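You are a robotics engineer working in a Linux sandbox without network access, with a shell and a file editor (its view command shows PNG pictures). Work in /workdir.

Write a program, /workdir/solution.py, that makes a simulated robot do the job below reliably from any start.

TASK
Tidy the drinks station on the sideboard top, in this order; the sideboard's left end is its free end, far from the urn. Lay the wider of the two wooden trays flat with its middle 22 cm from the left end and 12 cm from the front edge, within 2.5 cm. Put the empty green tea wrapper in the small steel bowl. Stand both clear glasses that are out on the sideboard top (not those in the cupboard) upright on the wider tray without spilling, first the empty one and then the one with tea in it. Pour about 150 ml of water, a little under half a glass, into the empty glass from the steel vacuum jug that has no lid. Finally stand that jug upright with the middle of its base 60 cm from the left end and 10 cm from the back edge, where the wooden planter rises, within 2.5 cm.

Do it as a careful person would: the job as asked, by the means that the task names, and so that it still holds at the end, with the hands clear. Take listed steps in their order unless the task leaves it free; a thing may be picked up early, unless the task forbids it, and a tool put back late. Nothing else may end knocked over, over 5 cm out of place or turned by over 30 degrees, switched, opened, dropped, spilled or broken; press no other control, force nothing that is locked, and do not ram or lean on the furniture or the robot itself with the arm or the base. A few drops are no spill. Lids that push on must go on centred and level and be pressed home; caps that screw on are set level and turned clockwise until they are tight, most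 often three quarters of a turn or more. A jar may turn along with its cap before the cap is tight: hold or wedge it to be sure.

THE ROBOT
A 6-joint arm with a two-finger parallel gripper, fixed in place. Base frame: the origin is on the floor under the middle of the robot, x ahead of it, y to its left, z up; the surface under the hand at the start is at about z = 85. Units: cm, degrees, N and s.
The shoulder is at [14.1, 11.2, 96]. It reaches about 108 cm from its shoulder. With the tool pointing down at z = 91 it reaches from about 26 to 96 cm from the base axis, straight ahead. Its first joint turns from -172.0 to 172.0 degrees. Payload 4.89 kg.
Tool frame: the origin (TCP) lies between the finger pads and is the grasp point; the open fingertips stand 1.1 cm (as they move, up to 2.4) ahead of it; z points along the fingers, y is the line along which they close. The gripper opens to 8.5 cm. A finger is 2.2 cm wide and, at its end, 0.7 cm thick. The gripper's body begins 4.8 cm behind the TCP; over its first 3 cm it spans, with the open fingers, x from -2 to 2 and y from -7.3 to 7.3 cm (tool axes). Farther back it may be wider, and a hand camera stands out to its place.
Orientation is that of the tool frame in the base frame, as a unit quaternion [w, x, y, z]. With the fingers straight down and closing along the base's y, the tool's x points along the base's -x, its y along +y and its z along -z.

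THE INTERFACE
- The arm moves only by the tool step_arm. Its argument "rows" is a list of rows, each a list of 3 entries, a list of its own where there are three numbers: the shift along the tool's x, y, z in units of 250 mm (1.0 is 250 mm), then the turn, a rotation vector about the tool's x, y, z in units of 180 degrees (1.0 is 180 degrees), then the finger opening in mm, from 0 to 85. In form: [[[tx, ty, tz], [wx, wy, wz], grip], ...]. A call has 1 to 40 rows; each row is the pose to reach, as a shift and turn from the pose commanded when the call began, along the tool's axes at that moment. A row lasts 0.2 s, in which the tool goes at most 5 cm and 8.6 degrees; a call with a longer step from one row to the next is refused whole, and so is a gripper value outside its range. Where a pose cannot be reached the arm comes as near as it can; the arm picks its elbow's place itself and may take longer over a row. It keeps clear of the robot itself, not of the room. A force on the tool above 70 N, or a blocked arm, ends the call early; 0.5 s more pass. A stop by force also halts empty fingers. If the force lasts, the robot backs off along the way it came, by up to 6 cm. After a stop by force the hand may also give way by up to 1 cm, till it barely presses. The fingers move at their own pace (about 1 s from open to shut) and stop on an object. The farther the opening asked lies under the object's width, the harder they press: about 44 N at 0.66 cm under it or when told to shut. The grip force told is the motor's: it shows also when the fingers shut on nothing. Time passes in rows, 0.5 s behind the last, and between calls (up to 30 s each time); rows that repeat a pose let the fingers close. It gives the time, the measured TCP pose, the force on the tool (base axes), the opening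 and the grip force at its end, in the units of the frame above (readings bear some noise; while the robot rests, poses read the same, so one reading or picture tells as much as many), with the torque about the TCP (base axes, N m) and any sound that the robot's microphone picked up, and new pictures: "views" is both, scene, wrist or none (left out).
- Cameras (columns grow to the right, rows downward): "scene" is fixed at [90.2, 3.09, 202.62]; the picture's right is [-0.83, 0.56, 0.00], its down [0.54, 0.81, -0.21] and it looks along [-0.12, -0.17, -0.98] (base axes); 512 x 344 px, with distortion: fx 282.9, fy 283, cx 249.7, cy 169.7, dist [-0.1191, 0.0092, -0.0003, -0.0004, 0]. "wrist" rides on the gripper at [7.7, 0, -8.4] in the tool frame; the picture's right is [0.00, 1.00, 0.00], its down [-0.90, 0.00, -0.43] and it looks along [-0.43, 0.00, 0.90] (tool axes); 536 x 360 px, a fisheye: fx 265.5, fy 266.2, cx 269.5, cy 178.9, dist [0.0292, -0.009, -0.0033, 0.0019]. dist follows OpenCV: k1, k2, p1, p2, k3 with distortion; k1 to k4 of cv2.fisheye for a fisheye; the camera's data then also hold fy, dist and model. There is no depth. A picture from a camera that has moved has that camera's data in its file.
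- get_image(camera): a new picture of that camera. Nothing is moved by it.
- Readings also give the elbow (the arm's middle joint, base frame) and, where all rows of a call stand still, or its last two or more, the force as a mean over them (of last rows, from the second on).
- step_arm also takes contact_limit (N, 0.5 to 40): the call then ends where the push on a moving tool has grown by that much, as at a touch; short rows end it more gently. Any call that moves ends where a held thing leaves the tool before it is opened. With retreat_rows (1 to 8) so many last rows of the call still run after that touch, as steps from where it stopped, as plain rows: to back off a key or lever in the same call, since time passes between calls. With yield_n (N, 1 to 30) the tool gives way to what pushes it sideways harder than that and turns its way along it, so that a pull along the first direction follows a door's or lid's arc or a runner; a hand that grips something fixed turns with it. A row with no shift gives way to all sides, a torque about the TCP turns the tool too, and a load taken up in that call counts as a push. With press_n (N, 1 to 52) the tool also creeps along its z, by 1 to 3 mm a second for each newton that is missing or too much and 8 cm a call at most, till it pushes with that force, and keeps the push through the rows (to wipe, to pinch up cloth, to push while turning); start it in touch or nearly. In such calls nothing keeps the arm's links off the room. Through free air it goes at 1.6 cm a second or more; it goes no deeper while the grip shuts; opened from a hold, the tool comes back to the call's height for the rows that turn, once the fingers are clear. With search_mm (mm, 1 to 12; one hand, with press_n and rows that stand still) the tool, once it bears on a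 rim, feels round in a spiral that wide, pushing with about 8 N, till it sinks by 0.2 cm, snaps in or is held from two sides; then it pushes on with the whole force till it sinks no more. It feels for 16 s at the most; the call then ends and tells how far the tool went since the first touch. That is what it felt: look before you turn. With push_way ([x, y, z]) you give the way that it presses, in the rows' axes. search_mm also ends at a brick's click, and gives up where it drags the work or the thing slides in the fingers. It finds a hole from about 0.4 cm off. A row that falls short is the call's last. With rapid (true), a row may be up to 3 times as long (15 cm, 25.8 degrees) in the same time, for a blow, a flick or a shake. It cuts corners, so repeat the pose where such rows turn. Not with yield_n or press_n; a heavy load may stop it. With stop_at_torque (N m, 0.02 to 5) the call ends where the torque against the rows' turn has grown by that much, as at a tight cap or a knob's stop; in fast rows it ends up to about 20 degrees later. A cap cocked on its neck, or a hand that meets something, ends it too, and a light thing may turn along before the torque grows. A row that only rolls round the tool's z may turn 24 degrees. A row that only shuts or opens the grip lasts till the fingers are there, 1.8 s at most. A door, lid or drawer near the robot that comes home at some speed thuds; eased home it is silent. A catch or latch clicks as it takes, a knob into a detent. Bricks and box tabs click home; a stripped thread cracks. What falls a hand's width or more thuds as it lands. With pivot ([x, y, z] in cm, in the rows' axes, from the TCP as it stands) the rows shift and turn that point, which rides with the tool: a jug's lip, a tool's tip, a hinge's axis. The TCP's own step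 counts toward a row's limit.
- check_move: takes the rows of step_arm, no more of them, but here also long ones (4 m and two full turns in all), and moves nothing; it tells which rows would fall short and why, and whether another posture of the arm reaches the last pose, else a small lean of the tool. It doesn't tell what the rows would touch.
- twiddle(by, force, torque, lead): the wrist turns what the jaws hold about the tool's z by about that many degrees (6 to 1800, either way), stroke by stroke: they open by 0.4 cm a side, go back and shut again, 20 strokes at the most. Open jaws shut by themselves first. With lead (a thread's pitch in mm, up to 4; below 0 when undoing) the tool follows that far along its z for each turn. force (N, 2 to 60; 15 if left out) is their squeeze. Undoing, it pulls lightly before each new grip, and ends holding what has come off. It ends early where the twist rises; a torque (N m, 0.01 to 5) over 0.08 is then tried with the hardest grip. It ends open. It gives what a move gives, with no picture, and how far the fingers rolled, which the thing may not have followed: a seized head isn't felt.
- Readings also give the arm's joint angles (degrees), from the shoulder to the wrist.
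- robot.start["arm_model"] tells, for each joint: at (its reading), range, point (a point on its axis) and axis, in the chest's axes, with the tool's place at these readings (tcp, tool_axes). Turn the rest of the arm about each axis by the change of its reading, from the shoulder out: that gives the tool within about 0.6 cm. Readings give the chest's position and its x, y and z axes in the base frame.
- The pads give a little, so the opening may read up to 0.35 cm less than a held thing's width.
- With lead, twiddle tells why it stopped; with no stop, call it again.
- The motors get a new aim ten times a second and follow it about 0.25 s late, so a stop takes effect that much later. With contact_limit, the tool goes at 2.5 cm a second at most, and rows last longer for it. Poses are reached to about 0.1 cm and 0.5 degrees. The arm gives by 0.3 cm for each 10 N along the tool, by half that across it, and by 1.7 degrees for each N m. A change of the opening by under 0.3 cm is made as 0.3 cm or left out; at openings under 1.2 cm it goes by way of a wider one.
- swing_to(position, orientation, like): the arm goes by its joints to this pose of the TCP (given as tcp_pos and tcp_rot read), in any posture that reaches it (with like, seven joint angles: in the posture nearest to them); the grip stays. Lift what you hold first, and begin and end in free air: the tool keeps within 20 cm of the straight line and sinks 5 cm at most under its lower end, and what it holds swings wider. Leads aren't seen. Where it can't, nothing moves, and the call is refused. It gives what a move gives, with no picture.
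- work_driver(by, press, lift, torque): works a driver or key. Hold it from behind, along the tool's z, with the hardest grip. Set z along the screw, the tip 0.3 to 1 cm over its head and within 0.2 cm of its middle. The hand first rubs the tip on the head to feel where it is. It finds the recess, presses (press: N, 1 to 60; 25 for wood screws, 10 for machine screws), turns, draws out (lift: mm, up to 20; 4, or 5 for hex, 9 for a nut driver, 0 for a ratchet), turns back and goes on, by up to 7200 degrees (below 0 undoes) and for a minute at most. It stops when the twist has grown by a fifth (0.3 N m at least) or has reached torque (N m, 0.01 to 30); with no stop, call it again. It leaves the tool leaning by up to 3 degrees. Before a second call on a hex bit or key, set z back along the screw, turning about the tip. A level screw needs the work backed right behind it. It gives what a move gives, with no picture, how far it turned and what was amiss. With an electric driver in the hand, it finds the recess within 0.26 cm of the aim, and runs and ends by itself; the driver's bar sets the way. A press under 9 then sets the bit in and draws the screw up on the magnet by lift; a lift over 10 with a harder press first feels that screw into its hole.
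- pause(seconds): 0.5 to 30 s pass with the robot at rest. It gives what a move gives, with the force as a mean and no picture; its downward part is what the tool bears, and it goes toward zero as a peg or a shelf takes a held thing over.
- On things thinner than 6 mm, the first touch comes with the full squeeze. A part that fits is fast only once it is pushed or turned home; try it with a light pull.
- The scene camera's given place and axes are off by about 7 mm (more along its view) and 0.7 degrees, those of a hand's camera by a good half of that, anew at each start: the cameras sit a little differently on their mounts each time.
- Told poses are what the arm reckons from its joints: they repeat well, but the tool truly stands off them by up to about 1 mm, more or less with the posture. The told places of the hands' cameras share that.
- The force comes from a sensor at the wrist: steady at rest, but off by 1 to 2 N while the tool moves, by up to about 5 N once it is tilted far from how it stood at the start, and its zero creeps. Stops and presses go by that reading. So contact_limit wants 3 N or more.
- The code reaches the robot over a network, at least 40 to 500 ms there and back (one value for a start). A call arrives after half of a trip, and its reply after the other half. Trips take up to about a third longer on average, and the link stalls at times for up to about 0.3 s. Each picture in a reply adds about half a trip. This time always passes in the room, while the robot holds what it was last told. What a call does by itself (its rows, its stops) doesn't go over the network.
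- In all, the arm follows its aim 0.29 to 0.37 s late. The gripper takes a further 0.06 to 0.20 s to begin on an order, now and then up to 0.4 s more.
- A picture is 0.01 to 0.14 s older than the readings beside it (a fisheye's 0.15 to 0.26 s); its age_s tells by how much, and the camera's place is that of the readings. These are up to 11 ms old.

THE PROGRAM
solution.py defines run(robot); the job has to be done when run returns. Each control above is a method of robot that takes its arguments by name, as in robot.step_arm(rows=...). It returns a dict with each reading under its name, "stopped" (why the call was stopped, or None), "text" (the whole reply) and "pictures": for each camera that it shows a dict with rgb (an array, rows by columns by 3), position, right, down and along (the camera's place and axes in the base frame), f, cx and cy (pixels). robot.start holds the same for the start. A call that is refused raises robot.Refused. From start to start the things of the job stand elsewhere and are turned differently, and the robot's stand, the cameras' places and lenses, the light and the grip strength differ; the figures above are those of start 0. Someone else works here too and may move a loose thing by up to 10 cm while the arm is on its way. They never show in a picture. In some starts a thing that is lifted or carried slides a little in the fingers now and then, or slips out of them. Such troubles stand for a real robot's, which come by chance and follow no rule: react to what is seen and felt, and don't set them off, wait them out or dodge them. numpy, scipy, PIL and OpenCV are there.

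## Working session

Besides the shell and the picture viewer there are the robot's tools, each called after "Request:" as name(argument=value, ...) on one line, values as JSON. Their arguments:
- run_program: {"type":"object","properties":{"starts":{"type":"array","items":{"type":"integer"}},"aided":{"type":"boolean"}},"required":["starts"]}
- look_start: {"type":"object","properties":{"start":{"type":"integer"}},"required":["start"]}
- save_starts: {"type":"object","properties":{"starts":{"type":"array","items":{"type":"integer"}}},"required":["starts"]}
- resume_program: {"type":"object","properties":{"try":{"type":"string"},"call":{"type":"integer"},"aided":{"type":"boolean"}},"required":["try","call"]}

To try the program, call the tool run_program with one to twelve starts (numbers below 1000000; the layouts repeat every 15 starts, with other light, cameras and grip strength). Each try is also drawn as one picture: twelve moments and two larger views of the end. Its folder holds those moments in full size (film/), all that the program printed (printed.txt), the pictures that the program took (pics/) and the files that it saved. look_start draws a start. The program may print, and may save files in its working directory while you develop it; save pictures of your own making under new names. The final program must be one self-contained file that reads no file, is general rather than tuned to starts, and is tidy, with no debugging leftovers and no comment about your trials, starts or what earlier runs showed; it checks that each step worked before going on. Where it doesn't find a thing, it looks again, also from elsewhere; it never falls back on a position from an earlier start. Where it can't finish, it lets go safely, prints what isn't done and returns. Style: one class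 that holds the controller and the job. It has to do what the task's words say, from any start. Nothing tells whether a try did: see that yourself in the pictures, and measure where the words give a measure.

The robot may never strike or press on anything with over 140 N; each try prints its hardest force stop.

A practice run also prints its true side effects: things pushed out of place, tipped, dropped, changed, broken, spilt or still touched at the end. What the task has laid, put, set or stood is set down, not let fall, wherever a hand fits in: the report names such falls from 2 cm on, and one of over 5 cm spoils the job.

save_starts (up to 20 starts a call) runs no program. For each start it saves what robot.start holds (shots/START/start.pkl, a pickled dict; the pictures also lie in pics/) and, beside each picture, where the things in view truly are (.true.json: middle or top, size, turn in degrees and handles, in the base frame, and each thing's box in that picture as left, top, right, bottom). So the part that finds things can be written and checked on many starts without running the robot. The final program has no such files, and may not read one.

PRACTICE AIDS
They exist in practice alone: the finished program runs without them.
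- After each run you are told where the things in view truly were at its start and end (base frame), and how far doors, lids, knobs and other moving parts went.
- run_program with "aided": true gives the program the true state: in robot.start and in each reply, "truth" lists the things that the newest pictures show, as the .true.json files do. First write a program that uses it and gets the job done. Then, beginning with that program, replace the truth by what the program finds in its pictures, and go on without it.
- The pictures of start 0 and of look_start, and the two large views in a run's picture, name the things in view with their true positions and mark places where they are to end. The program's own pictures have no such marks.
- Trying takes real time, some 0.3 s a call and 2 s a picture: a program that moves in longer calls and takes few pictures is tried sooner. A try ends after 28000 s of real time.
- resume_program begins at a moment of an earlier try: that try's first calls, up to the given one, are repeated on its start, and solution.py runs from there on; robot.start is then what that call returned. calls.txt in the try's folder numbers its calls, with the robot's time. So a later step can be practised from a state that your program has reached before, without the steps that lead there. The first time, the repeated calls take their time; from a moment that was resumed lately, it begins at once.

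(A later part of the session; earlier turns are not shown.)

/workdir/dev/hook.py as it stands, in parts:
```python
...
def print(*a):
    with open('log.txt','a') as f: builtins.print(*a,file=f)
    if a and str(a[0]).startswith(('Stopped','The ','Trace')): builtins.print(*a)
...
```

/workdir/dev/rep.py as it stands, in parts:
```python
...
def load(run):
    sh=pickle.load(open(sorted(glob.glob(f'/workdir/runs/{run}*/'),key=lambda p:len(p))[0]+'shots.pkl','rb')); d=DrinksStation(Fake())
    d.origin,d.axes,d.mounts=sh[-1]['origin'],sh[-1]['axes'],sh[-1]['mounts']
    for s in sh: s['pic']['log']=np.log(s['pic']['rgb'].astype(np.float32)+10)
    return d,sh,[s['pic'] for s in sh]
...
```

View /workdir/tmp/m.png

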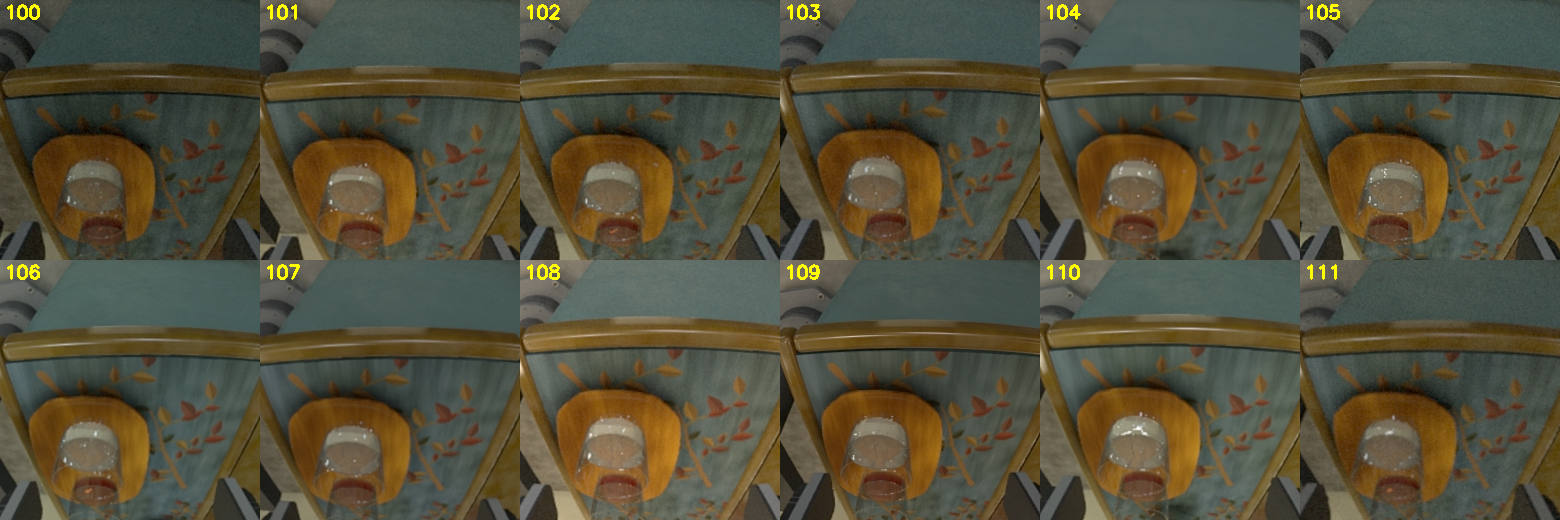

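View /workdir/runs/032_start107/film.png

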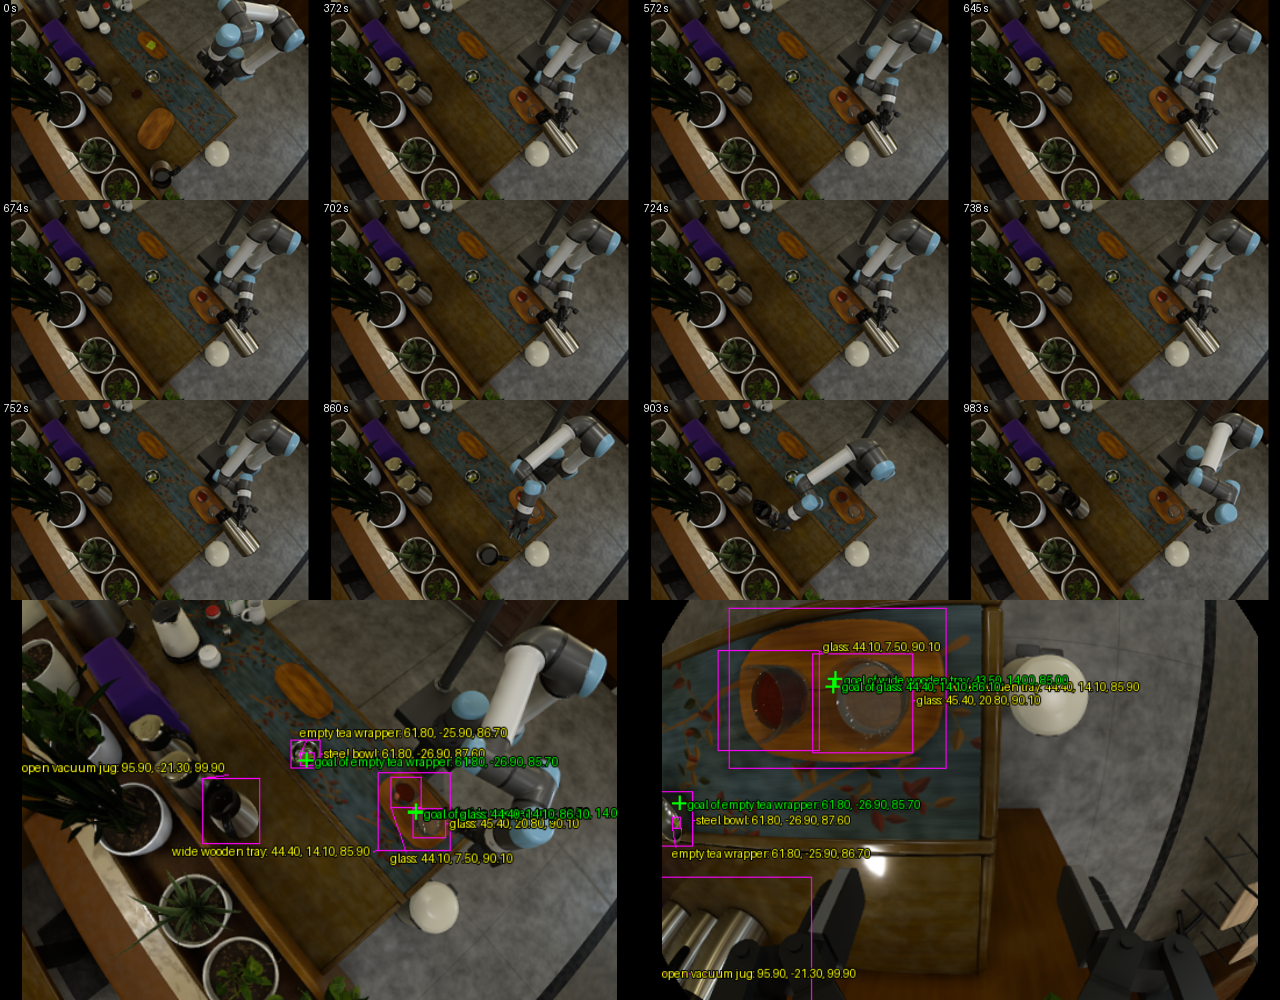

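```bash
cd /workdir; ls -la solution.py; ls runs | grep '^032'; for d in runs/032_*; do echo "== $d  calls: $(wc -l < $d/calls.txt)  printed:"; cat $d/printed.txt; done; head -30 $(ls -d runs/032_* | head -1)/calls.txt | cut -c1-250
```

```text
-rw-r--r-- 1 agent agent 63937 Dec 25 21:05 solution.py
032_start100
032_start101
032_start102
032_start103
032_start104
032_start105
032_start106
032_start107
032_start108
032_start109
032_start110
032_start111
== runs/032_start100  calls: 386  printed:
The glass holds about 165 ml of water.
The drinks station is tidy.
== runs/032_start101  calls: 410  printed:
The glass holds about 127 ml of water.
The drinks station is tidy.
== runs/032_start102  calls: 369  printed:
The glass holds about 153 ml of water.
The drinks station is tidy.
== runs/032_start103  calls: 359  printed:
The glass holds about 165 ml of water.
The drinks station is tidy.
== runs/032_start104  calls: 387  printed:
The glass holds about 152 ml of water.
The drinks station is tidy.
== runs/032_start105  calls: 366  printed:
The glass holds about 151 ml of water.
The drinks station is tidy.
== runs/032_start106  calls: 371  printed:
The glass holds about 144 ml of water.
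The drinks station is tidy.
== runs/032_start107  calls: 624  printed:
The glass holds about 151 ml of water.
The drinks station is tidy.
== runs/032_start108  calls: 361  printed:
The glass holds about 150 ml of water.
The drinks station is tidy.
== runs/032_start109  calls: 365  printed:
The glass holds about 173 ml of water.
The drinks station is tidy.
== runs/032_start110  calls: 373  printed:
The glass holds about 169 ml of water.
The drinks station is tidy.
== runs/032_start111  calls: 356  printed:
The glass holds about 140 ml of water.
The drinks station is tidy.
1 1.4 s step_arm
2 1.8 s get_image
3 4.3 s step_arm
4 4.6 s get_image
5 8.5 s step_arm
6 8.9 s get_image
7 15.0 s step_arm
8 15.4 s get_image
9 18.9 s step_arm
10 19.2 s get_image
11 22.5 s step_arm
12 22.9 s get_image
13 27.4 s step_arm
14 27.7 s get_image
15 31.8 s step_arm
16 32.2 s get_image
17 36.2 s step_arm
18 36.6 s get_image
19 39.5 s step_arm
20 39.8 s get_image
21 42.6 s step_arm
22 42.9 s get_image
23 48.2 s step_arm
24 52.8 s step_arm
25 53.1 s get_image
26 55.2 s step_arm
27 57.1 s step_arm
28 59.9 s step_arm
29 60.2 s get_image
30 60.7 s get_image
```

```bash
cd /workdir; wc -l solution.py; grep -n "^class \|^def \|^import \|^from " solution.py; grep -n "open(\|np.load\|pickle\|truth\|DEV\|imwrite\|\.save(" solution.py; grep -n "print(" solution.py; grep -n "    def " solution.py
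```

```text
1206 solution.py
6:import cv2
7:import numpy as np
8:from scipy import ndimage, optimize, sparse
9:from scipy.sparse import csgraph
10:from scipy.spatial.transform import Rotation, Slerp
58:def turn(axis, degrees):
62:def toward(heading):
66:def bearing(way):
70:def hand(heading=0.0, lean=0.0):
75:def fingertip(opening):
80:def around(point, reach):
86:def apart(a, b):
90:def grid(box, height, scale):
96:def circle(count):
101:def tray_outline(width, heading):
110:def jug_radius(level):
114:def jug_outline(eye):
148:class DrinksStation:
1205:def run(robot):
178:                print(f'Stopped: {trouble}. Not done:', '; '.join(name for name, _ in steps[done:]))
181:            print('The drinks station is tidy.')
185:            print(f'The hand may not be clear: {trouble}.')
1075:                print(f'The glass holds about {water:.0f} ml of water.')
149:    def __init__(self, robot):
163:    def run(self):
190:    def pos(self):
194:    def ori(self):
197:    def send(self, poses, grips=None, **options):
210:    def follow(self, poses, step=4.5, spin=8.0, **options):
230:    def move(self, pos, ori=None, roughly=False, **options):
242:    def feel(self, pos, limit=4.0, step=0.4):
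248:    def fingers(self, opening):
255:    def rise(self, height):
259:    def lean_to(self, point):
264:    def route(self, start, goal, radius, ignore=()):
303:    def picture(self, camera='wrist'):
308:    def look(self, x, y, z, heading, lean, camera='wrist'):
312:    def eye(self, picture, mount=None):
319:    def pixels(self, picture, points):
343:    def from_above(self, picture, box, height, scale):
349:    def colours(self, pictures, points):
357:    def calibrate(self, pictures, box):
385:        def on_top(picture, rays, mounts):
390:        def misfit(mounts):
401:    def summit(values):
409:    def along_outline(fields, offsets, weights):
420:    def profile(self, pictures, box, axis, blend):
426:    def see_edge(self, pictures, box, axis):
438:    def see_tray(self, pictures, box, width):
448:        def fit(heading):
459:    def see_rims(self, pictures, box, radius, height, faintest, tint=0.0):
487:    def see_bowl(self, pictures, box):
491:    def see_glass(self, pictures, box, name):
508:    def on_tray(self, place):
514:    def see_lime(self, pictures, box):
521:    def see_wrapper(self, pictures, box):
533:    def see(self, name, pictures, box):
549:    def search(self, *names):
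561:    def hover(self, name, pose_over):
573:    def find_sideboard(self):
606:    def lay_tray(self):
610:    def tray_hold(self, place, heading):
615:    def hover_over_tray(self):
616:        def pose():
623:    def slide_tray(self):
644:    def push_tray(self):
661:    def tray_heading(self):
665:    def tray_way(self, start, heading):
684:    def put_wrapper_away(self):
708:    def hover_over_bowl(self):
711:    def lime_in_bowl(self):
719:    def drop_in_bowl(self):
734:    def glass_hold(self, base, lean):
740:    def glass_spot(self, name):
744:    def glass_stands(self, name):
753:    def still_there(self, name, picture, doubted):
760:    def stand_glass(self, name):
784:    def carry_glass(self, place, lean):
795:    def check_glass(self, name):
805:    def release_glass(self):
814:    def fit_jug(self, pictures, base, ori, pivot, spread):
850:    def see_jug(self, pictures, place, headings, play):
862:    def see_mouths(self, picture):
867:        def sample(offsets):
884:    def handle_guesses(self, pictures, place):
892:    def find_jug(self):
916:    def jug_hold(base, ori):
921:    def weigh(self, seconds):
926:    def take_jug(self):
959:    def jug_pose(self, pos=None, ori=None):
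964:    def track_jug(self):
977:    def bears_jug(self):
980:    def hold_heading(self):
984:    def carry_hold(self, base, heading, level=False):
994:    def bring_jug(self, goal, heading):
1007:    def release_jug(self):
1025:    def stand_jug(self):
1040:    def find_back_edge(self):
1054:    def pour_water(self):
1079:    def pour_hold(self, lip, tilt):
1092:    def tipping_way(self):
1101:    def tip_jug(self, tilt):
1109:    def gauge(self):
1116:    def inside_glass(self):
1123:    def dose(self, amount):
1168:    def see_water(self):
1187:    def check_station(self):
1195:    def let_go(self):
```

```bash
cd /workdir; ls runs/032_start101 runs/032_start101/film; for d in runs/032_*; do echo "$d pics $(ls $d/pics/*.png | wc -l) end $(tail -1 $d/calls.txt) pauses $(grep -c pause $d/calls.txt)"; done; sed -n 600,805p solution.py
```

```text
runs/032_start101:
calls.txt
film
film.png
pics
printed.txt
solution.py

runs/032_start101/film:
00_0s.png
01_66s.png
02_150s.png
03_301s.png
04_361s.png
05_384s.png
06_413s.png
07_502s.png
08_583s.png
09_640s.png
10_652s.png
11_721s.png
runs/032_start100 pics 144 end 386 722.4 s step_arm pauses 59
runs/032_start101 pics 141 end 410 720.6 s step_arm pauses 61
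runs/032_start102 pics 138 end 369 580.8 s step_arm pauses 51
runs/032_start103 pics 135 end 359 593.8 s step_arm pauses 54
runs/032_start104 pics 145 end 387 709.6 s step_arm pauses 59
runs/032_start105 pics 135 end 366 673.0 s step_arm pauses 51
runs/032_start106 pics 139 end 371 749.0 s step_arm pauses 47
runs/032_start107 pics 240 end 624 982.5 s step_arm pauses 147
runs/032_start108 pics 135 end 361 675.4 s step_arm pauses 49
runs/032_start109 pics 135 end 365 618.1 s step_arm pauses 50
runs/032_start110 pics 138 end 373 611.2 s step_arm pauses 54
runs/032_start111 pics 132 end 356 721.8 s step_arm pauses 47
                    self.axes = turn(Z, -np.degrees(np.arctan(slant)))
                    return
        raise RuntimeError('the edges cannot be measured')

    # ---------------------------------------------------------------- tray

    def lay_tray(self):
        self.search('wide tray', 'narrow tray', 'bowl', 'tea glass', 'empty glass', 'wrapper')
        self.slide_tray()

    def tray_hold(self, place, heading):
        """The hand's pose with the open fingertips on the middle of the tray's floor."""
        ori = hand(heading, self.lean_to(place)[1])
        return place + (TRAY_FLOOR + 1.1 * abs(ori[2, 0])) * Z - fingertip(85) * ori[:, 2], ori

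    def hover_over_tray(self):
        def pose():
            heading = self.tray_heading()
            return self.places['wide tray'] - 6 * toward(heading) + 25 * Z, hand(heading)

        self.fingers(85)
        return self.hover('wide tray', pose)

    def slide_tray(self):
        """Slides the wide tray to its place under the fingertips, its length along the front edge."""
        for attempt in range(10):
            place, heading = self.hover_over_tray(), self.tray_heading()
            if apart(place, TRAY_GOAL) < 1.0 and abs(heading - 90) < min(6 + 3 * attempt, 25):
                return
            pos, ori = self.tray_hold(place, heading)
            self.move(pos - 16 * ori[:, 2], ori)
            self.move(pos - 3 * ori[:, 2])
            on_floor = self.feel(pos - 1.2 * Z) and abs(self.pos[2] - pos[2]) < 0.45
            self.see('wide tray', [self.picture(), self.picture('scene')], around(place, 11))
            if on_floor and apart(self.places['wide tray'], place) < 2.5:
                self.send([(self.pos, self.ori)] * 4, press_n=20)
                sunk = (self.pos[2] - pos[2]) * Z
                way = [self.tray_hold(point + sunk, h) for point, h in self.tray_way(place, heading)]
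                self.follow(way, step=1.8, spin=3.5, press_n=20)
                self.places['wide tray'] = place + (self.pos - pos) * [1, 1, 0]
                self.headings['wide tray'] = heading + bearing(self.ori[:, 1]) - bearing(ori[:, 1])
            self.move(self.pos - 14 * self.ori[:, 2])
        raise RuntimeError('the tray does not come to its place')

    def push_tray(self):
        """Pushes the tray with its glasses back to its place by the rim, from one side at a time."""
        for _ in range(4):
            place = self.hover_over_tray()
            if apart(place, TRAY_GOAL) < 1.0:
                return
            outward = max((X, -X, Y, -Y), key=lambda side: side @ (place - TRAY_GOAL))
            rim = (tray_outline(WIDE_TRAY, self.tray_heading())[0] @ outward).max()
            ori = hand() if outward[0] < 0 else hand(90 * abs(outward[1]), -20 * outward.sum())
            touching = place + (rim + 1.0) * outward + 0.9 * Z - fingertip(55) * ori[:, 2]
            self.fingers(55)
            self.move(touching + 1.5 * outward + 14 * Z, ori)
            if not self.feel(touching + 1.5 * outward, step=0.6):
                self.feel(touching - outward * (outward @ (place - TRAY_GOAL)), limit=20)
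                self.move(self.pos + outward)
            self.rise(22)

    def tray_heading(self):
        """The wide tray's heading, of its two the one that suits the wrist."""
        return (self.headings['wide tray'] + 60) % 180 - 60

    def tray_way(self, start, heading):
        """Of several curved ways for the tray, the straightest that keeps clear of the other things.
        The tray only turns under the fingertips while it slides, so a short way gets a loop to the back."""
        share = np.linspace(0, 1, 16)[1:]
        others = [place for name, place in self.places.items() if name == 'bowl' or 'glass' in name]
        far = min(1, apart(start, TRAY_GOAL) / 30)
        loop = (1 - far) * min(6, abs(90 - heading) / 4) * X
        ways = []
        for bow in (0, 4, -4, 8, 12):
            for timing in (1, 0.5, 2, 4):
                way = [(start + s * (TRAY_GOAL - start) + np.sin(np.pi * s) * (far * bow * Y + loop),
                        heading + (90 - heading) * s ** timing) for s in share]
                rim = np.vstack([point + tray_outline(WIDE_TRAY, h)[0] for point, h in way])
                gap = min([4.0, -rim[:, 1].max()] + [apart(rim, other).min() - 5 for other in others])
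                ways.append((gap - 0.05 * abs(bow) - 0.1 * abs(np.log(timing)), way))
        return max(ways, key=lambda scored: scored[0])[1]

    # ---------------------------------------------------------------- wrapper

    def put_wrapper_away(self):
        """Pinches the wrapper up, lays it in the bowl and looks whether it lies there."""
        self.fingers(85)
        before = self.lime_in_bowl()
        for attempt in range(9):
            place = self.hover('wrapper', lambda: (self.places['wrapper'] + 3 * X + 16 * Z, hand()))
            # A wrapper that slipped out stands as a thin fold, and is then pinched from end to end.
            heading = self.headings['wrapper'] + (90 if attempt else 0)
            self.move(place + 8 * Z, hand((heading + 90) % 180 - 90))
            self.feel(place + 0.6 * Z, step=0.6)
            floor, ori = self.pos - (fingertip(85) - 0.05) * Z, self.ori
            # The fingertips skim the floor as they close, so the wrapper folds up between them.
            openings = np.repeat([76, 66, 56, 44, 30, PINCH], 2)
            self.send([(floor + fingertip(opening) * Z, ori) for opening in openings], openings)
            self.fingers(PINCH)
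            self.holding = 'wrapper'
            self.move(self.pos + 9 * Z, step=2)
            self.drop_in_bowl()
            if self.lime_in_bowl() > before + 2.5:
                del self.places['wrapper']
                return
            self.search('bowl', 'wrapper')
        raise RuntimeError('the wrapper does not stay in the bowl')

    def hover_over_bowl(self):
        return self.hover('bowl', lambda: (self.places['bowl'] + 5 * X + 15 * Z, hand()))

    def lime_in_bowl(self):
        """The square cm of lime green in the bowl, seen from two sides."""
        bowl, areas = self.hover_over_bowl(), []
        for aside, heading in ((0, 0), (-7, 30)):
            lime, cells = self.see_lime([self.look(bowl[0] + 5, bowl[1] + aside, 15, heading, 0)], around(bowl, 9))
            areas.append(np.sum(lime & (apart(cells, bowl) < BOWL_RIM)) / 16)
        return np.mean(areas)

    def drop_in_bowl(self):
        """Lets the wrapper go low inside the bowl."""
        for _ in range(4):
            bowl = self.hover_over_bowl()
            self.move(bowl + 10 * Z)
            if not self.feel(bowl + 4.2 * Z, limit=5, step=0.6) or self.pos[2] < 5.5:
                break
            self.rise(14)
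        self.fingers(50)
        self.holding = None
        self.move(self.pos + 7 * Z, step=1.5)
        self.fingers(85)

    # ---------------------------------------------------------------- glasses

    def glass_hold(self, base, lean):
        """The hand's pose for a pinch on the right side of the rim of a glass standing there."""
        heading = self.lean_to(base)[0]
        ori = turn(Z, heading) @ turn(X, GLASS_WALL_LEAN) @ hand(0, lean)
        return base + toward(heading - 90) * (GLASS_RIM - 0.15) + (GLASS_HEIGHT - 1) * Z, ori

    def glass_spot(self, name):
        side = 1 if name == 'empty glass' else -1
        return self.places['wide tray'] + side * 6.8 * toward(self.tray_heading()) + TRAY_FLOOR * Z

    def glass_stands(self, name):
        """Looks from three sides whether a glass stands on its half of the tray."""
        x, y, _ = spot = self.glass_spot(name)
        self.rise(20)
        pictures = [self.look(x + dx, y + dy, 23, heading, 0)
                    for dx, dy, heading in ((6, 0, 0), (8, -13, 20), (0, 7, -15))]
        self.see('wide tray', pictures, around(self.places['wide tray'], 12))
        return self.see(name, pictures, around(spot, 6)) and apart(self.places[name], self.glass_spot(name)) < 2

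    def still_there(self, name, picture, doubted):
        """Whether a glass is where it was last seen. One picture can miss a clear glass,
        so a place that was doubted before and has been found again is trusted."""
        place = self.places[name]
        seen = self.see_glass([picture], around(place, 3), name)
        return any(other is not None and apart(other, place) < 1.1 for other in (seen, doubted))

    def stand_glass(self, name):
        """Carries a glass by its rim, low over the top, to its half of the tray."""
        doubted = None
        for _ in range(7):
            self.search('bowl', *dict.fromkeys([name, 'tea glass']))
            place, spot = self.places[name], self.glass_spot(name)
            if apart(place, spot) > 2:
                lean = max(10, self.lean_to(place)[1])
                pos, ori = self.glass_hold(place, lean)
                self.fingers(42)
                self.move(pos - 15 * ori[:, 2], ori)
                self.move(pos - 6.5 * ori[:, 2], ori)
                if not self.still_there(name, self.picture(), doubted):
                    doubted = place
                    continue
                if not self.feel(pos, step=0.6) and 0.25 < self.fingers(0) < 1.2:
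                    self.holding = name
                    self.carry_glass(place, lean)
                self.release_glass()
                place = self.pos
            if apart(place, self.glass_spot(name)) < 10 and self.glass_stands(name):
                return
        raise RuntimeError(f'the {name} does not come to stand on the tray')

    def carry_glass(self, place, lean):
        """Carries the held glass over its spot, and on from there if the tray turns out to lie elsewhere."""
        for _ in range(3):
            path = self.route(place, self.glass_spot(self.holding), 4.3, ignore=[self.holding])
            if self.follow([self.glass_hold(point, lean) for point in path], step=2.6, spin=4):
                return
            place = path[-1]
            self.see('wide tray', [self.picture(), self.picture('scene')], around(self.places['wide tray'], 12))
            if apart(place, self.glass_spot(self.holding)) < 1.2:
                return

    def check_glass(self, name):
        """Makes sure that a glass stands on the tray, and the tray at its place."""
        for _ in range(3):
            if not self.glass_stands(name):
                self.stand_glass(name)
            if apart(self.places['wide tray'], TRAY_GOAL) < 1.7:
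                return
            self.push_tray()
        raise RuntimeError('the tray does not stay at its place')

    def release_glass(self):
```

```bash
cd /workdir; sed -n 920,1206p solution.py; ls runs/032_start101/pics | head -8; cat $(ls runs/032_start101/pics/*wrist.json | sed -n 3p)
```

```text
    def weigh(self, seconds):
        """The mean upward force on the tool over a rest."""
        self.state = self.robot.pause(seconds=seconds)
        return self.state['mean force'][2]

    def take_jug(self):
        """Takes the jug by its handle, lifts it a little and weighs it."""
        for _ in range(5):
            self.find_jug()
            self.fingers(36)
            for back in (17, 9):
                expected = self.places['jug']
                pos, ori = self.jug_hold(expected, turn(Z, self.headings['jug']))
                if back > 10:
                    self.move(pos - back * ori[:, 2] + 6 * Z, ori)
                if self.feel(pos - back * ori[:, 2], limit=5, step=0.6):
                    break
                pictures = [self.picture(), self.picture('scene')]
                if not self.see_jug(pictures, expected, [self.headings['jug']], 0.8):
                    break
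                if apart(self.places['jug'], expected) > 1.2:
                    break
            else:
                base, upright = self.places['jug'], turn(Z, self.headings['jug'])
                pos, ori = self.jug_hold(base, upright)
                self.move(pos - 8 * ori[:, 2], ori)
                if not self.feel(pos, limit=6, step=0.6):
                    self.unloaded = self.weigh(0.5)
                    if 0.9 < self.fingers(0) < 2.6:
                        self.holding = 'jug'
                        self.jug_in_hand = (base - self.pos) @ self.ori, self.ori.T @ upright
                        self.follow([(self.pos + 4.5 * Z, self.ori)], step=0.8)
                        self.jug_weight = self.unloaded - self.weigh(0.5)
                        if self.jug_weight > 4 and self.track_jug():
                            return
            self.release_jug()
        raise RuntimeError('the jug cannot be taken by its handle')

    def jug_pose(self, pos=None, ori=None):
        """The held jug's base and axes, with the hand where it is or at another pose."""
        pos, ori = (self.pos, self.ori) if pos is None else (pos, ori)
        return pos + ori @ self.jug_in_hand[0], ori @ self.jug_in_hand[1]

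    def track_jug(self):
        """Measures how the jug hangs in the fingers now, and tells whether it is still there."""
        if self.state['grip_width'] < 0.6:
            return False
        pictures = [self.picture(), self.picture('scene')]
        base, ori = self.jug_pose()
        guesses, spread = [ori @ turn(Y, sag) for sag in (0, -7, 7)], (0.15, 0.3, 0.4, 2.5, 3.5, 4)
        fits = [self.fit_jug(pictures, base + (ori - guess) @ JUG_GRASP, guess, JUG_GRASP, spread) for guess in guesses]
        base, ori, match = max(fits, key=lambda fit: fit[2])
        if match > 0.7:
            self.jug_in_hand = (base - self.pos) @ self.ori, self.ori.T @ ori
        return True

    def bears_jug(self):
        return self.holding == 'jug' and self.weigh(0.5) < self.unloaded - 3

    def hold_heading(self):
        """The heading of the spout that goes with the hand's."""
        return bearing(self.ori[:, 2]) - 90

    def carry_hold(self, base, heading, level=False):
        """The hand's pose that has the jug's base there: as the jug hangs, or leaned back to bring it upright."""
        ori = self.jug_hold(base, turn(Z, heading))[1]
        axis = ori @ self.jug_in_hand[1][:, 2]
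        if level:
            ori = turn(np.cross(axis, Z), np.degrees(1)) @ ori
        else:
            base = base + JUG_RADII[0] * np.hypot(*axis[:2]) * Z
        return base - ori @ self.jug_in_hand[0], ori

    def bring_jug(self, goal, heading):
        """Carries the jug low to a place. If its weight leaves the hand on the way, it is taken anew."""
        for _ in range(5):
            if not self.holding:
                self.take_jug()
            path = self.route(self.jug_pose()[0], goal, 7.0, ignore=['jug']) + 0.7 * Z
            headings = np.interp(np.linspace(-0.1, 1.2, len(path)), [0, 1], [self.hold_heading(), heading])
            poses = [self.carry_hold(*pose) for pose in zip(path, headings)]
            if not self.follow(poses, step=1.0, spin=3, contact_limit=6) and self.bears_jug() and self.track_jug():
                return
            self.release_jug()
        raise RuntimeError('the jug does not stay in the fingers')

    def release_jug(self):
        """Lowers the jug until the top bears it, opens the fingers and draws them out of the handle."""
        if self.bears_jug():
            base = self.jug_pose()[0]
            self.follow([self.carry_hold(base, self.hold_heading(), level=True)], step=1, spin=3, contact_limit=6)
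            self.feel(self.pos - (base[2] + 1.5) * Z, limit=4, step=0.15)
        for _ in range(10):
            if not self.bears_jug():
                break
            self.send([(self.pos - 0.2 * Z, self.ori)])
        if self.holding:
            self.places['jug'], self.headings['jug'] = self.jug_pose()[0] * [1, 1, 0], self.hold_heading()
        self.fingers(36)
        self.holding = None
        self.move(self.pos - 12 * self.ori[:, 2], step=1.5)
        self.rise(34)
        self.move([min(self.pos[0], 42), min(self.pos[1], -12), 34])

    def stand_jug(self):
        """Stands the jug at its place before the planter and checks it there."""
        goal = np.array([self.find_back_edge() - JUG_FROM_BACK, -JUG_FROM_LEFT, 0])
        for _ in range(4):
            self.bring_jug(goal + [-3, 10, 0], -90)
            for offset in ([-3, 10, 3.2], [0, 0, 2.2], [0, 0, 1.4]):
                pose = self.carry_hold(goal + offset, -90, level=True)
                if self.follow([pose], step=1.0, spin=3, contact_limit=6) or not self.track_jug():
                    break
            self.release_jug()
            self.find_jug()
            if apart(self.places['jug'], goal) < 1.6:
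                return
        raise RuntimeError('the jug does not come to stand at its place')

    def find_back_edge(self):
        """Measures the top's depth: the planter's redder wood begins at the back edge."""
        self.rise(27)
        pictures = []
        for y in (-42, -55, -48):
            pictures.append(self.look(45, y, 27, 0, 22))
            depths, redness = self.profile(pictures, (58, 88, -62, -24), 0, np.array([1, -1, 0]))
            rise = np.nan_to_num(np.convolve(redness, np.repeat([1, -1], 6) / 6, 'valid'))
            if rise.max() > 0.06:
                return np.interp(self.summit(rise[None])[1] + 5.5, np.arange(len(depths)), depths)
        raise RuntimeError('the back edge is not in view')

    # ---------------------------------------------------------------- pouring

    def pour_water(self):
        """Pours what is missing by weight and looks at the level, until the glass holds enough."""
        self.check_glass('empty glass')
        water, doubted = 0.0, None
        for _ in range(6):
            self.bring_jug(JUG_STOP, POUR_HEADING)
            way = self.tipping_way()
            if not self.follow(way, step=1.0, spin=3, contact_limit=7) and self.track_jug():
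                if self.still_there('empty glass', self.picture('scene'), doubted):
                    self.dose(POUR_ML - water)
                    self.tip_jug(50)
                else:
                    doubted = self.places['empty glass']
            nearest = np.argmin([np.linalg.norm(pos - self.pos) for pos, _ in way])
            self.follow(way[nearest::-1], step=2.4, spin=4)
            self.track_jug()
            self.bring_jug(JUG_REST, -40)
            self.release_jug()
            self.check_glass('empty glass')
            water = self.see_water()
            if water > POUR_ML - POUR_SLACK:
                print(f'The glass holds about {water:.0f} ml of water.')
                return
        raise RuntimeError('the glass does not get its water')

    def pour_hold(self, lip, tilt):
        """The hand's pose that has the jug's lip over a point, as low as the tray and the glasses allow."""
        ori = self.jug_hold(lip, turn(Z, POUR_HEADING) @ turn(Y, tilt))[1]
        base, axes = self.jug_pose(np.zeros(3), ori)
        pos = (lip - base - axes @ JUG_LIP) * [1, 1, 0]
        levels = np.linspace(0, JUG_HEIGHT, 31)
        rings = [circle(24) * jug_radius(level) + level * Z for level in levels]
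        skin = pos + base + np.vstack(rings + [JUG_LIP]) @ axes.T
        ground = np.full(len(skin), TRAY_HEIGHT)
        for name in ('empty glass', 'tea glass'):
            ground[apart(skin, self.places[name]) < GLASS_RIM + 1.2] = GLASS_HEIGHT + TRAY_FLOOR
        return pos + ((ground - skin[:, 2]).max() + 1.5) * Z, ori

    def tipping_way(self):
        """The hand's poses that tip the jug over its stop, and then swing its lip toward the glass."""
        base, ori = self.jug_pose()
        lip, ahead = base + ori @ JUG_LIP, toward(POUR_HEADING)
        lips = [lip, lip + 9 * ahead, self.places['empty glass'] - 8 * ahead]
        tilts = [0, 20, 45]
        return [self.pour_hold(np.array([np.interp(tilt, tilts, column) for column in np.transpose(lips)]), tilt)
                for tilt in np.linspace(0, 45, 10)]

    def tip_jug(self, tilt):
        """Tilts the jug with its lip a little short of the glass's middle, and tells whether it got there."""
        lip = self.places['empty glass'] - 2 * toward(POUR_HEADING)
        change = Rotation.from_matrix(self.pour_hold(lip, tilt)[1] @ self.ori.T).as_rotvec(degrees=True)
        ahead = change @ toward(POUR_HEADING + 90)
        tilts = np.linspace(tilt - ahead, tilt, int(abs(ahead) / 8) + 2)[1:]
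        return not self.follow([self.pour_hold(lip, between) for between in tilts], step=2.4, spin=4)

    def gauge(self):
        """The time, and the held jug's lightness in ml: by the force, and by the torque at the wrist sensor."""
        force = self.weigh(1.0)
        lever = WRIST_SENSOR * self.axes @ self.ori[:, 2]
        torque = (self.state['ft_torque'] + np.cross(lever, self.state['ft_force'])) @ self.axes @ toward(POUR_HEADING)
        return self.state['time'], ML_PER_NEWTON * force, ML_PER_NEWTON_METRE * torque

    def inside_glass(self):
        """What the scene camera shows inside the glass that is poured into, on the side away from the jug."""
        base = self.places['empty glass']
        image, _, cells = self.from_above(self.picture('scene'), around(base, 8), 3.0, 3)
        image = ndimage.gaussian_filter(image - np.median(image, (0, 1)), (1, 1, 0))
        return image[(apart(cells, base) < 3.3) & (cells[..., 1] < base[1] + 0.5)]

    def dose(self, amount):
        """Tips the jug step by step and counts the weight that it loses, until that many ml have run out.

        The count begins when ripples show in the glass. The force is fine within a rest, but its zero jumps
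        with every move. So the flow during a move is taken from the rates before and after it, and a Kalman
        step corrects that by the coarser torque."""
        tilt = max(60, 102 - 2 * self.jug_weight)  # well short of where the water reaches the lip
        if not (self.tip_jug(60) and self.track_jug()):
            return
        views, zeros = [], []  # zeros: what the torque would read with nothing poured
        poured, doubt, rate, moved = 0.0, 0.0, 0.0, None
        while tilt < 120 and poured < amount - POUR_STEP / 2 and self.tip_jug(tilt):
            readings, looked = [self.gauge()], False
            while True:
                readings.append(self.gauge())
                times, forces, torques = np.array(readings).T
                gains = np.maximum(np.diff(forces), -4)  # at rest the flow can only slacken
                loss = np.r_[0, np.minimum(gains, np.minimum.accumulate(gains) + 14).cumsum()]
                first, now = (max(0, np.polyfit(times[part], loss[part], 1)[0]) for part in (np.s_[:3], np.s_[-3:]))
                unseen = (times[0] - (moved or times[0])) * (0.43 * rate + 0.75 * first)
                zero = np.mean(torques - loss) - poured - unseen
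                if not zeros or abs(zero - np.mean(zeros[-6:])) > 50:  # the jug has shifted in the fingers
                    zeros = [zero]
                variance = doubt + (5 + 0.4 * unseen) ** 2
                trust = variance / (variance + 12 ** 2)
                total = poured + unseen + trust * max(-25, zero - np.mean(zeros[-6:])) + loss[-1]
                if total + 1.6 * now > amount and (poured or loss[-1] > 4):
                    self.tip_jug(tilt - 10)
                    return
                if now < 5:
                    if looked:
                        break
                    if not self.track_jug():
                        return
                    views.append(self.inside_glass())
                    looked = True
            moved = times[-1]
            changes = np.sqrt((np.diff(views, axis=0) ** 2).mean((1, 2)))
            ripples = len(changes) > 2 and changes[-1] > 2.2 * np.median(changes[:-1]) + 0.005
            if poured or ripples or total > max(25, amount / 3):
                poured, doubt, rate = max(total, 1.0), variance * (1 - trust), now
            else:
                zeros.append(torques.mean())
            tilt += np.clip((amount - poured) / 80, 0.5, 1.5)

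    def see_water(self):
        """The ml in the glass that was empty, by where the pale surface's far edge lies against the wood."""
        base = self.places['empty glass']
        self.rise(28)
        self.fingers(85)
        self.move([base[0] + 5, base[1] + 10, 28], hand())
        picture = self.look(base[0] + 5, base[1] + 19, 22, -90, 25)
        self.move([base[0] + 5, base[1] + 10, 28], hand())
        far = circle(60)[circle(60)[:, 1] < -0.5]
        levels = np.arange(0.5, 7.5, 0.1)
        arcs = [base + far * np.interp(level, GLASS_LEVELS, GLASS_RADII) + level * Z for level in levels]
        pale = [np.exp(self.colours([picture], arc).mean(0) @ [-1, 0, 1]) for arc in arcs]
        edge = -ndimage.gaussian_filter1d(pale, 1.5, order=1)
        if edge.max() < 0.025:
            return 0.0
        return np.interp(levels[0] + 0.1 * self.summit(edge[None])[1], GLASS_LEVELS, GLASS_ML)

    # ---------------------------------------------------------------- ending

    def check_station(self):
        """Looks whether all still holds, and puts right what it can."""
        for name in ('empty glass', 'tea glass'):
            self.check_glass(name)
        water = self.see_water()
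        if abs(water - POUR_ML) > 1.5 * POUR_SLACK:
            raise RuntimeError(f'the glass holds about {water:.0f} ml of water, not {POUR_ML:.0f}')

    def let_go(self):
        """Sets down whatever is still held and takes the hand away."""
        if self.holding in ('empty glass', 'tea glass'):
            self.release_glass()
        elif self.holding == 'jug':
            self.release_jug()
        self.rise(30)
        self.fingers(85)


def run(robot):
    DrinksStation(robot).run()
000_scene.json
000_scene.png
000_wrist.json
000_wrist.png
002_scene.json
002_scene.png
004_wrist.json
004_wrist.png
{"position": [49.23, 9.55, 117.49], "right": [-0.941, 0.3385, -0.0006], "down": [0.3052, 0.849, 0.4313], "along": [0.1464, 0.4058, -0.9022], "f": 265.5, "cx": 269.5, "cy": 178.9, "fy": 266.2, "dist": [0.0292, -0.009, -0.0033, 0.0019], "model": "fisheye", "age_s": 0.199}
```

```bash
cd /workdir; python - <<'E'
import glob,json,os,numpy as np,re
for d in sorted(glob.glob('runs/032_*')):
    calls=[l.split()[-1] for l in open(d+'/calls.txt')]
    s=''.join({'step_arm':'m','get_image':'I','pause':'p'}.get(c,'?') for c in calls)
    js=sorted(glob.glob(d+'/pics/*.json'))
    seq=[]
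    for j in js:
        if 'wrist' in j:
            c=json.load(open(j)); seq.append((os.path.basename(j)[:3],np.round(c['position']).astype(int).tolist()))
    i=s.index('p')
    print(d[-3:],'calls before the jug',i,'after',len(s)-i)
    print('   ',s[:i])
    print('   ',s[i:])
E
```

```text
100 calls before the jug 159 after 227
    mImImImImImImImImImImImmImmmIImmmmmmImmmIImmmmmImmImImImImmmmmmImmmmmmImImImmImImImImImmmImmmmIImmmmmImImImImImImImImmmImmmIImmmmmImImImImImImmmImImImmmIImIImm
    pmmpIImmpIImmIIImIImppIIIpmppIIIpmppIIIpmppIIIpmppIIIpmppIIIpmppIIIpmppIIIpmppIIIpmppIIIpmppppIIIpmpppIIIpmppIIIpmppmmmIImpIIpmmpmpmpmpmmmmmImImImmmmImmImmImImImmmIImIImmpmmpIImmpIImIImIImIIpmmpmpmmmmmmImImImImImImImImImmmmImmm
101 calls before the jug 159 after 251
    mImImImImImImImImImImImmImmmIImmmmmmImmmIImmmmmImmImImImImmmmmmImmmmmmImImImmImImImImImmmImmmmIImmmmmImImImImImImImImmmImmmIImmmmmImImImImImImmmImImImmmIImIImm
    pmmpIImmpIImmIIImIImppIIIpmppIIIpmppIIIpmppIIIpmppIIIpmppIIIpmppIIIpmppIIIpmppppppIIIpmppmmmIImpIIpmmpmpmpmpmmmmmImImImmmmImmImmImImImmmIImIImmpmmpIImpmmpmpmpmpmpmpmpmpmpmpmmmmmmmImImImmmIImIImmpmmpIImmpIImIImIImIIpmmpmpmmmmmmImImImImImImImImImmmmImmm
102 calls before the jug 163 after 206
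    mImImImImImImImImImImImmImmmIImmmmmmImmImImImImmmmmmImmmmmmImImImmImImImImImmmImmmmIImmmmmImImImImImImImImmmImmImImImImImmmImmmIImmmmmImImImImImImmmImImImmmIImIImm
    pmmpIImmpIImmIIImIImppIIIpmppIIIpmppIIIpmppIIIpmppIIIpmppIIIpmppIIIpmppIIIpmpppppIIIppmppIIIpmpppmmmIImpIIpmmpmpmmmmmImImImmmmImmImmImImImmmIImIImmpmmpIImmpIImIImIImIIpmmpmpmpmmmmmmImImImImImImImImImmmmImmm
103 calls before the jug 148 after 211
    mImImImImImImImImImImImmImmmIImmmmmmImmImImImImmmmmmImmmmmmImImImmImImImImImmmImmmmIImmmmmImImImImImImImImmmImmmIImmmmmImImImImImImmmImImImmmIImIImm
    pmmpIImmpIImmIIImIImppIIIpmppIIIpmpppIIIpmppIIIpmppIIIpmppIIIpmppIIIpmppIIIpmppppppIIIpmppppIIIpmppIIIpmmIImpIIpmmpmpmpmmmmmImImImmmmImmImmImImImmmIImIImmpmmpIImmpIImIImIImIIpmmpmpmmmmmmImImImImImImImImImmmmImmm
104 calls before the jug 161 after 226
    mImImImImImImImImImImImmImmmIImmmmmmImImmmIImmmmmImmImImImImmmmmmImmmmmmImImImmImImImImImmmImmmmIImmmmmImImImImImImImImmmImmmIImmmmmImImImImImImmmImImImmmIImIImm
    pmmpIImmpIImmIIImIImppIIIpmppIIIpmppIIIpmppIIIpmppIIIpmppIIIpmppIIIpmppIIIpmppIIIpmppIIIpmppppppIIIpmppIIIpmppIIIpmmIImpIIpmmpmpmpmpmmmmmImImImmmmImmImmImImImmmIImIImmpmmpIImmpIImIImIImIIpmmpmpmpmmmmmmImImImImImImImImImmmmImmm
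105 calls before the jug 158 after 208
    mImImImImImImImImImImImmImmmIImmmmmImmmIImmmmmImmImImImImmmmmmImmmmmmImImImmImImImImImmmImmmmIImmmmmImImImImImImImImmmImmmIImmmmmImImImImImImmmImImImmmIImIImm
    pmmpIImmpIImmIIImIImppIIIpmppIIIpmppIIIpmppIIIpmppIIIpmppIIIpmppIIIpmppIIIpmppIIIpmpppppIIIpmppmmmIImpIIpmmpmpmpmmmmmImImImmmmImmImmImImImmmIImIImmpmmpIImmpIImIImIImIIpmmpmpmpmpmmmmmmImImImImImImImImImmmmImmm
106 calls before the jug 170 after 201
    mImImImImImImImImImImImmImmmIImmmImmmIImmmmmmImImmmIImmmmmImmImImImImmmmmmImmmmmmImImImmImImImImImmmImmmmIImmmmmImImImImImImImImmmImmmIImmmmmImImImImImImmmImImImmmIImIImm
    pmmpIImmpIImmIIImIImppIIIpmppIIIpmppIIIpmppIIIpmppIIIpmppIIIpmppIIIpmppIIIpmpppIIIpmppppIIIpmmmIImpIIpmmpmpmpmmmmmImImImmmmImmImmImImImmmIImIImmpmmpIImmpIImIImIImIIpmmpmpmmmmmmImImImImImImImImImmmmImmm
107 calls before the jug 147 after 477
    mImImImImImImImImImImImmImmmIImmmmmImmImImImImmmmmmImmmmmmImImImmImImImImImmmImmmmIImmmmmImImImImImImImImmmImmmIImmmmmImImImImImImmmImImImmmIImIImm
    pmmpIImmpIImmIIImIImppIIIpmppIIIpmppIIIpmppIIIpmppIIIpmppIIIpmppIIIpmppIIIpmppIIIpmpppppIIIpmppppIIIpmmIImpIIpmmpmpmpmpmpmmmmmImImImmmmImmmImImImmmIImIImmpmmpIImpIImmIIImIImppIIIpmppIIIpmppIIIpmppIIIpmppIIIpmppIIIpmppIIIpmppIIIpmppIIIpmppIIIpmppIIIpmppIIIpmppIIIpmppIIIpmppIIIpmppIIIpmppIIIpmppIIIpmppIIIpmppIIIpmppIIIpmppIIIpmppIIIpmppIIIpmppIIIpmppIIIpmppIIIpmppmmmIImpIIpmmpmpmpmpmmmmmImImImmmmImmImmImImImmmIImIImmpmmpIImmpIImIImIImIIpmmpmpmpmmmmmmImImImImImImImImImmmmImmm
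108 calls before the jug 159 after 202
    mImImImImImImImImImImImmImmmIImmmmmmImmmIImmmmmImmImImImImmmmmmImmmmmmImImImmImImImImImmmImmmmIImmmmmImImImImImImImImmmImmmIImmmmmImImImImImImmmImImImmmIImIImm
    pmmpIImmpIImmIIImIImppIIIpmppIIIpmppIIIpmppIIIpmppIIIpmppIIIpmppIIIpmppIIIpmpppppIIIpmpppppIIIpmmmIImpIIpmmpmpmmmmmImImImmmmImmImmImImImmmIImIImmpmmpIImmpIImIImIImIIpmmpmpmmmmmmImImImImImImImImImmmmImmm
109 calls before the jug 159 after 206
    mImImImImImImImImImImImmImmmIImmmmmImmmIImmmmmmImmImImImImmmmmmImmmmmmImImImmImImImImImmmImmmmIImmmmmImImImImImImImImmmImmmIImmmmmImImImImImImmmImImImmmIImIImm
    pmmpIImmpIImmIIImIImppIIIpmppIIIpmppIIIpmppIIIpmppIIIpmppIIIpmppIIIpmppIIIpmppIIIpmpppppIIIpmppmmmIImpIIpmmpmpmpmmmmmImImImmmmImmImmImImImmmIImIImmpmmpIImmpIImIImIImIIpmmpmpmpmmmmmmImImImImImImImImImmmmImmm
110 calls before the jug 160 after 213
    mImImImImImImImImImImImmImmmIImmmmmmImmmIImmmmmmImmImImImImmmmmmImmmmmmImImImmImImImImImmmImmmmIImmmmmImImImImImImImImmmImmmIImmmmmImImImImImImmmImImImmmIImIImm
    pmmpIImmpIImmIIImIImpppIIIpmppIIIpmppIIIpmppIIIpmppIIIpmppIIIpmppIIIpmppIIIpmppppppIIIpmppIIIpmppIIIpmppmmmIImpIIpmmpmpmpmmmmmImImImmmmImmImmImImImmmIImIImmpmmpIImmpIImIImIImIIpmmpmpmmmmmmImImImImImImImImImmmmImmm
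111 calls before the jug 157 after 199
    mImImImImImImImImImImImmImmmIImmmImmmIImmmmmmImmImImImImmmmmmImmmmmmImImImmImImImImImmmImmmmIImmmmmImImImImImImImImmmImmmIImmmmmImImImImImImmmImImImmmIImIImm
    pmmpIImmpIImmIIImIImppIIIpmppIIIpmppIIIpmppIIIpmppIIIpmppIIIpmppIIIpmppIIIpmpppppIIIpmppmmmIImpIIpmmpmpmmmmmImImImmmmImmImmImImImmmIImIImmpmmpIImmpIImIImIImIIpmmpmpmpmpmmmmmmImImImImImImImImImmmmImmm
```

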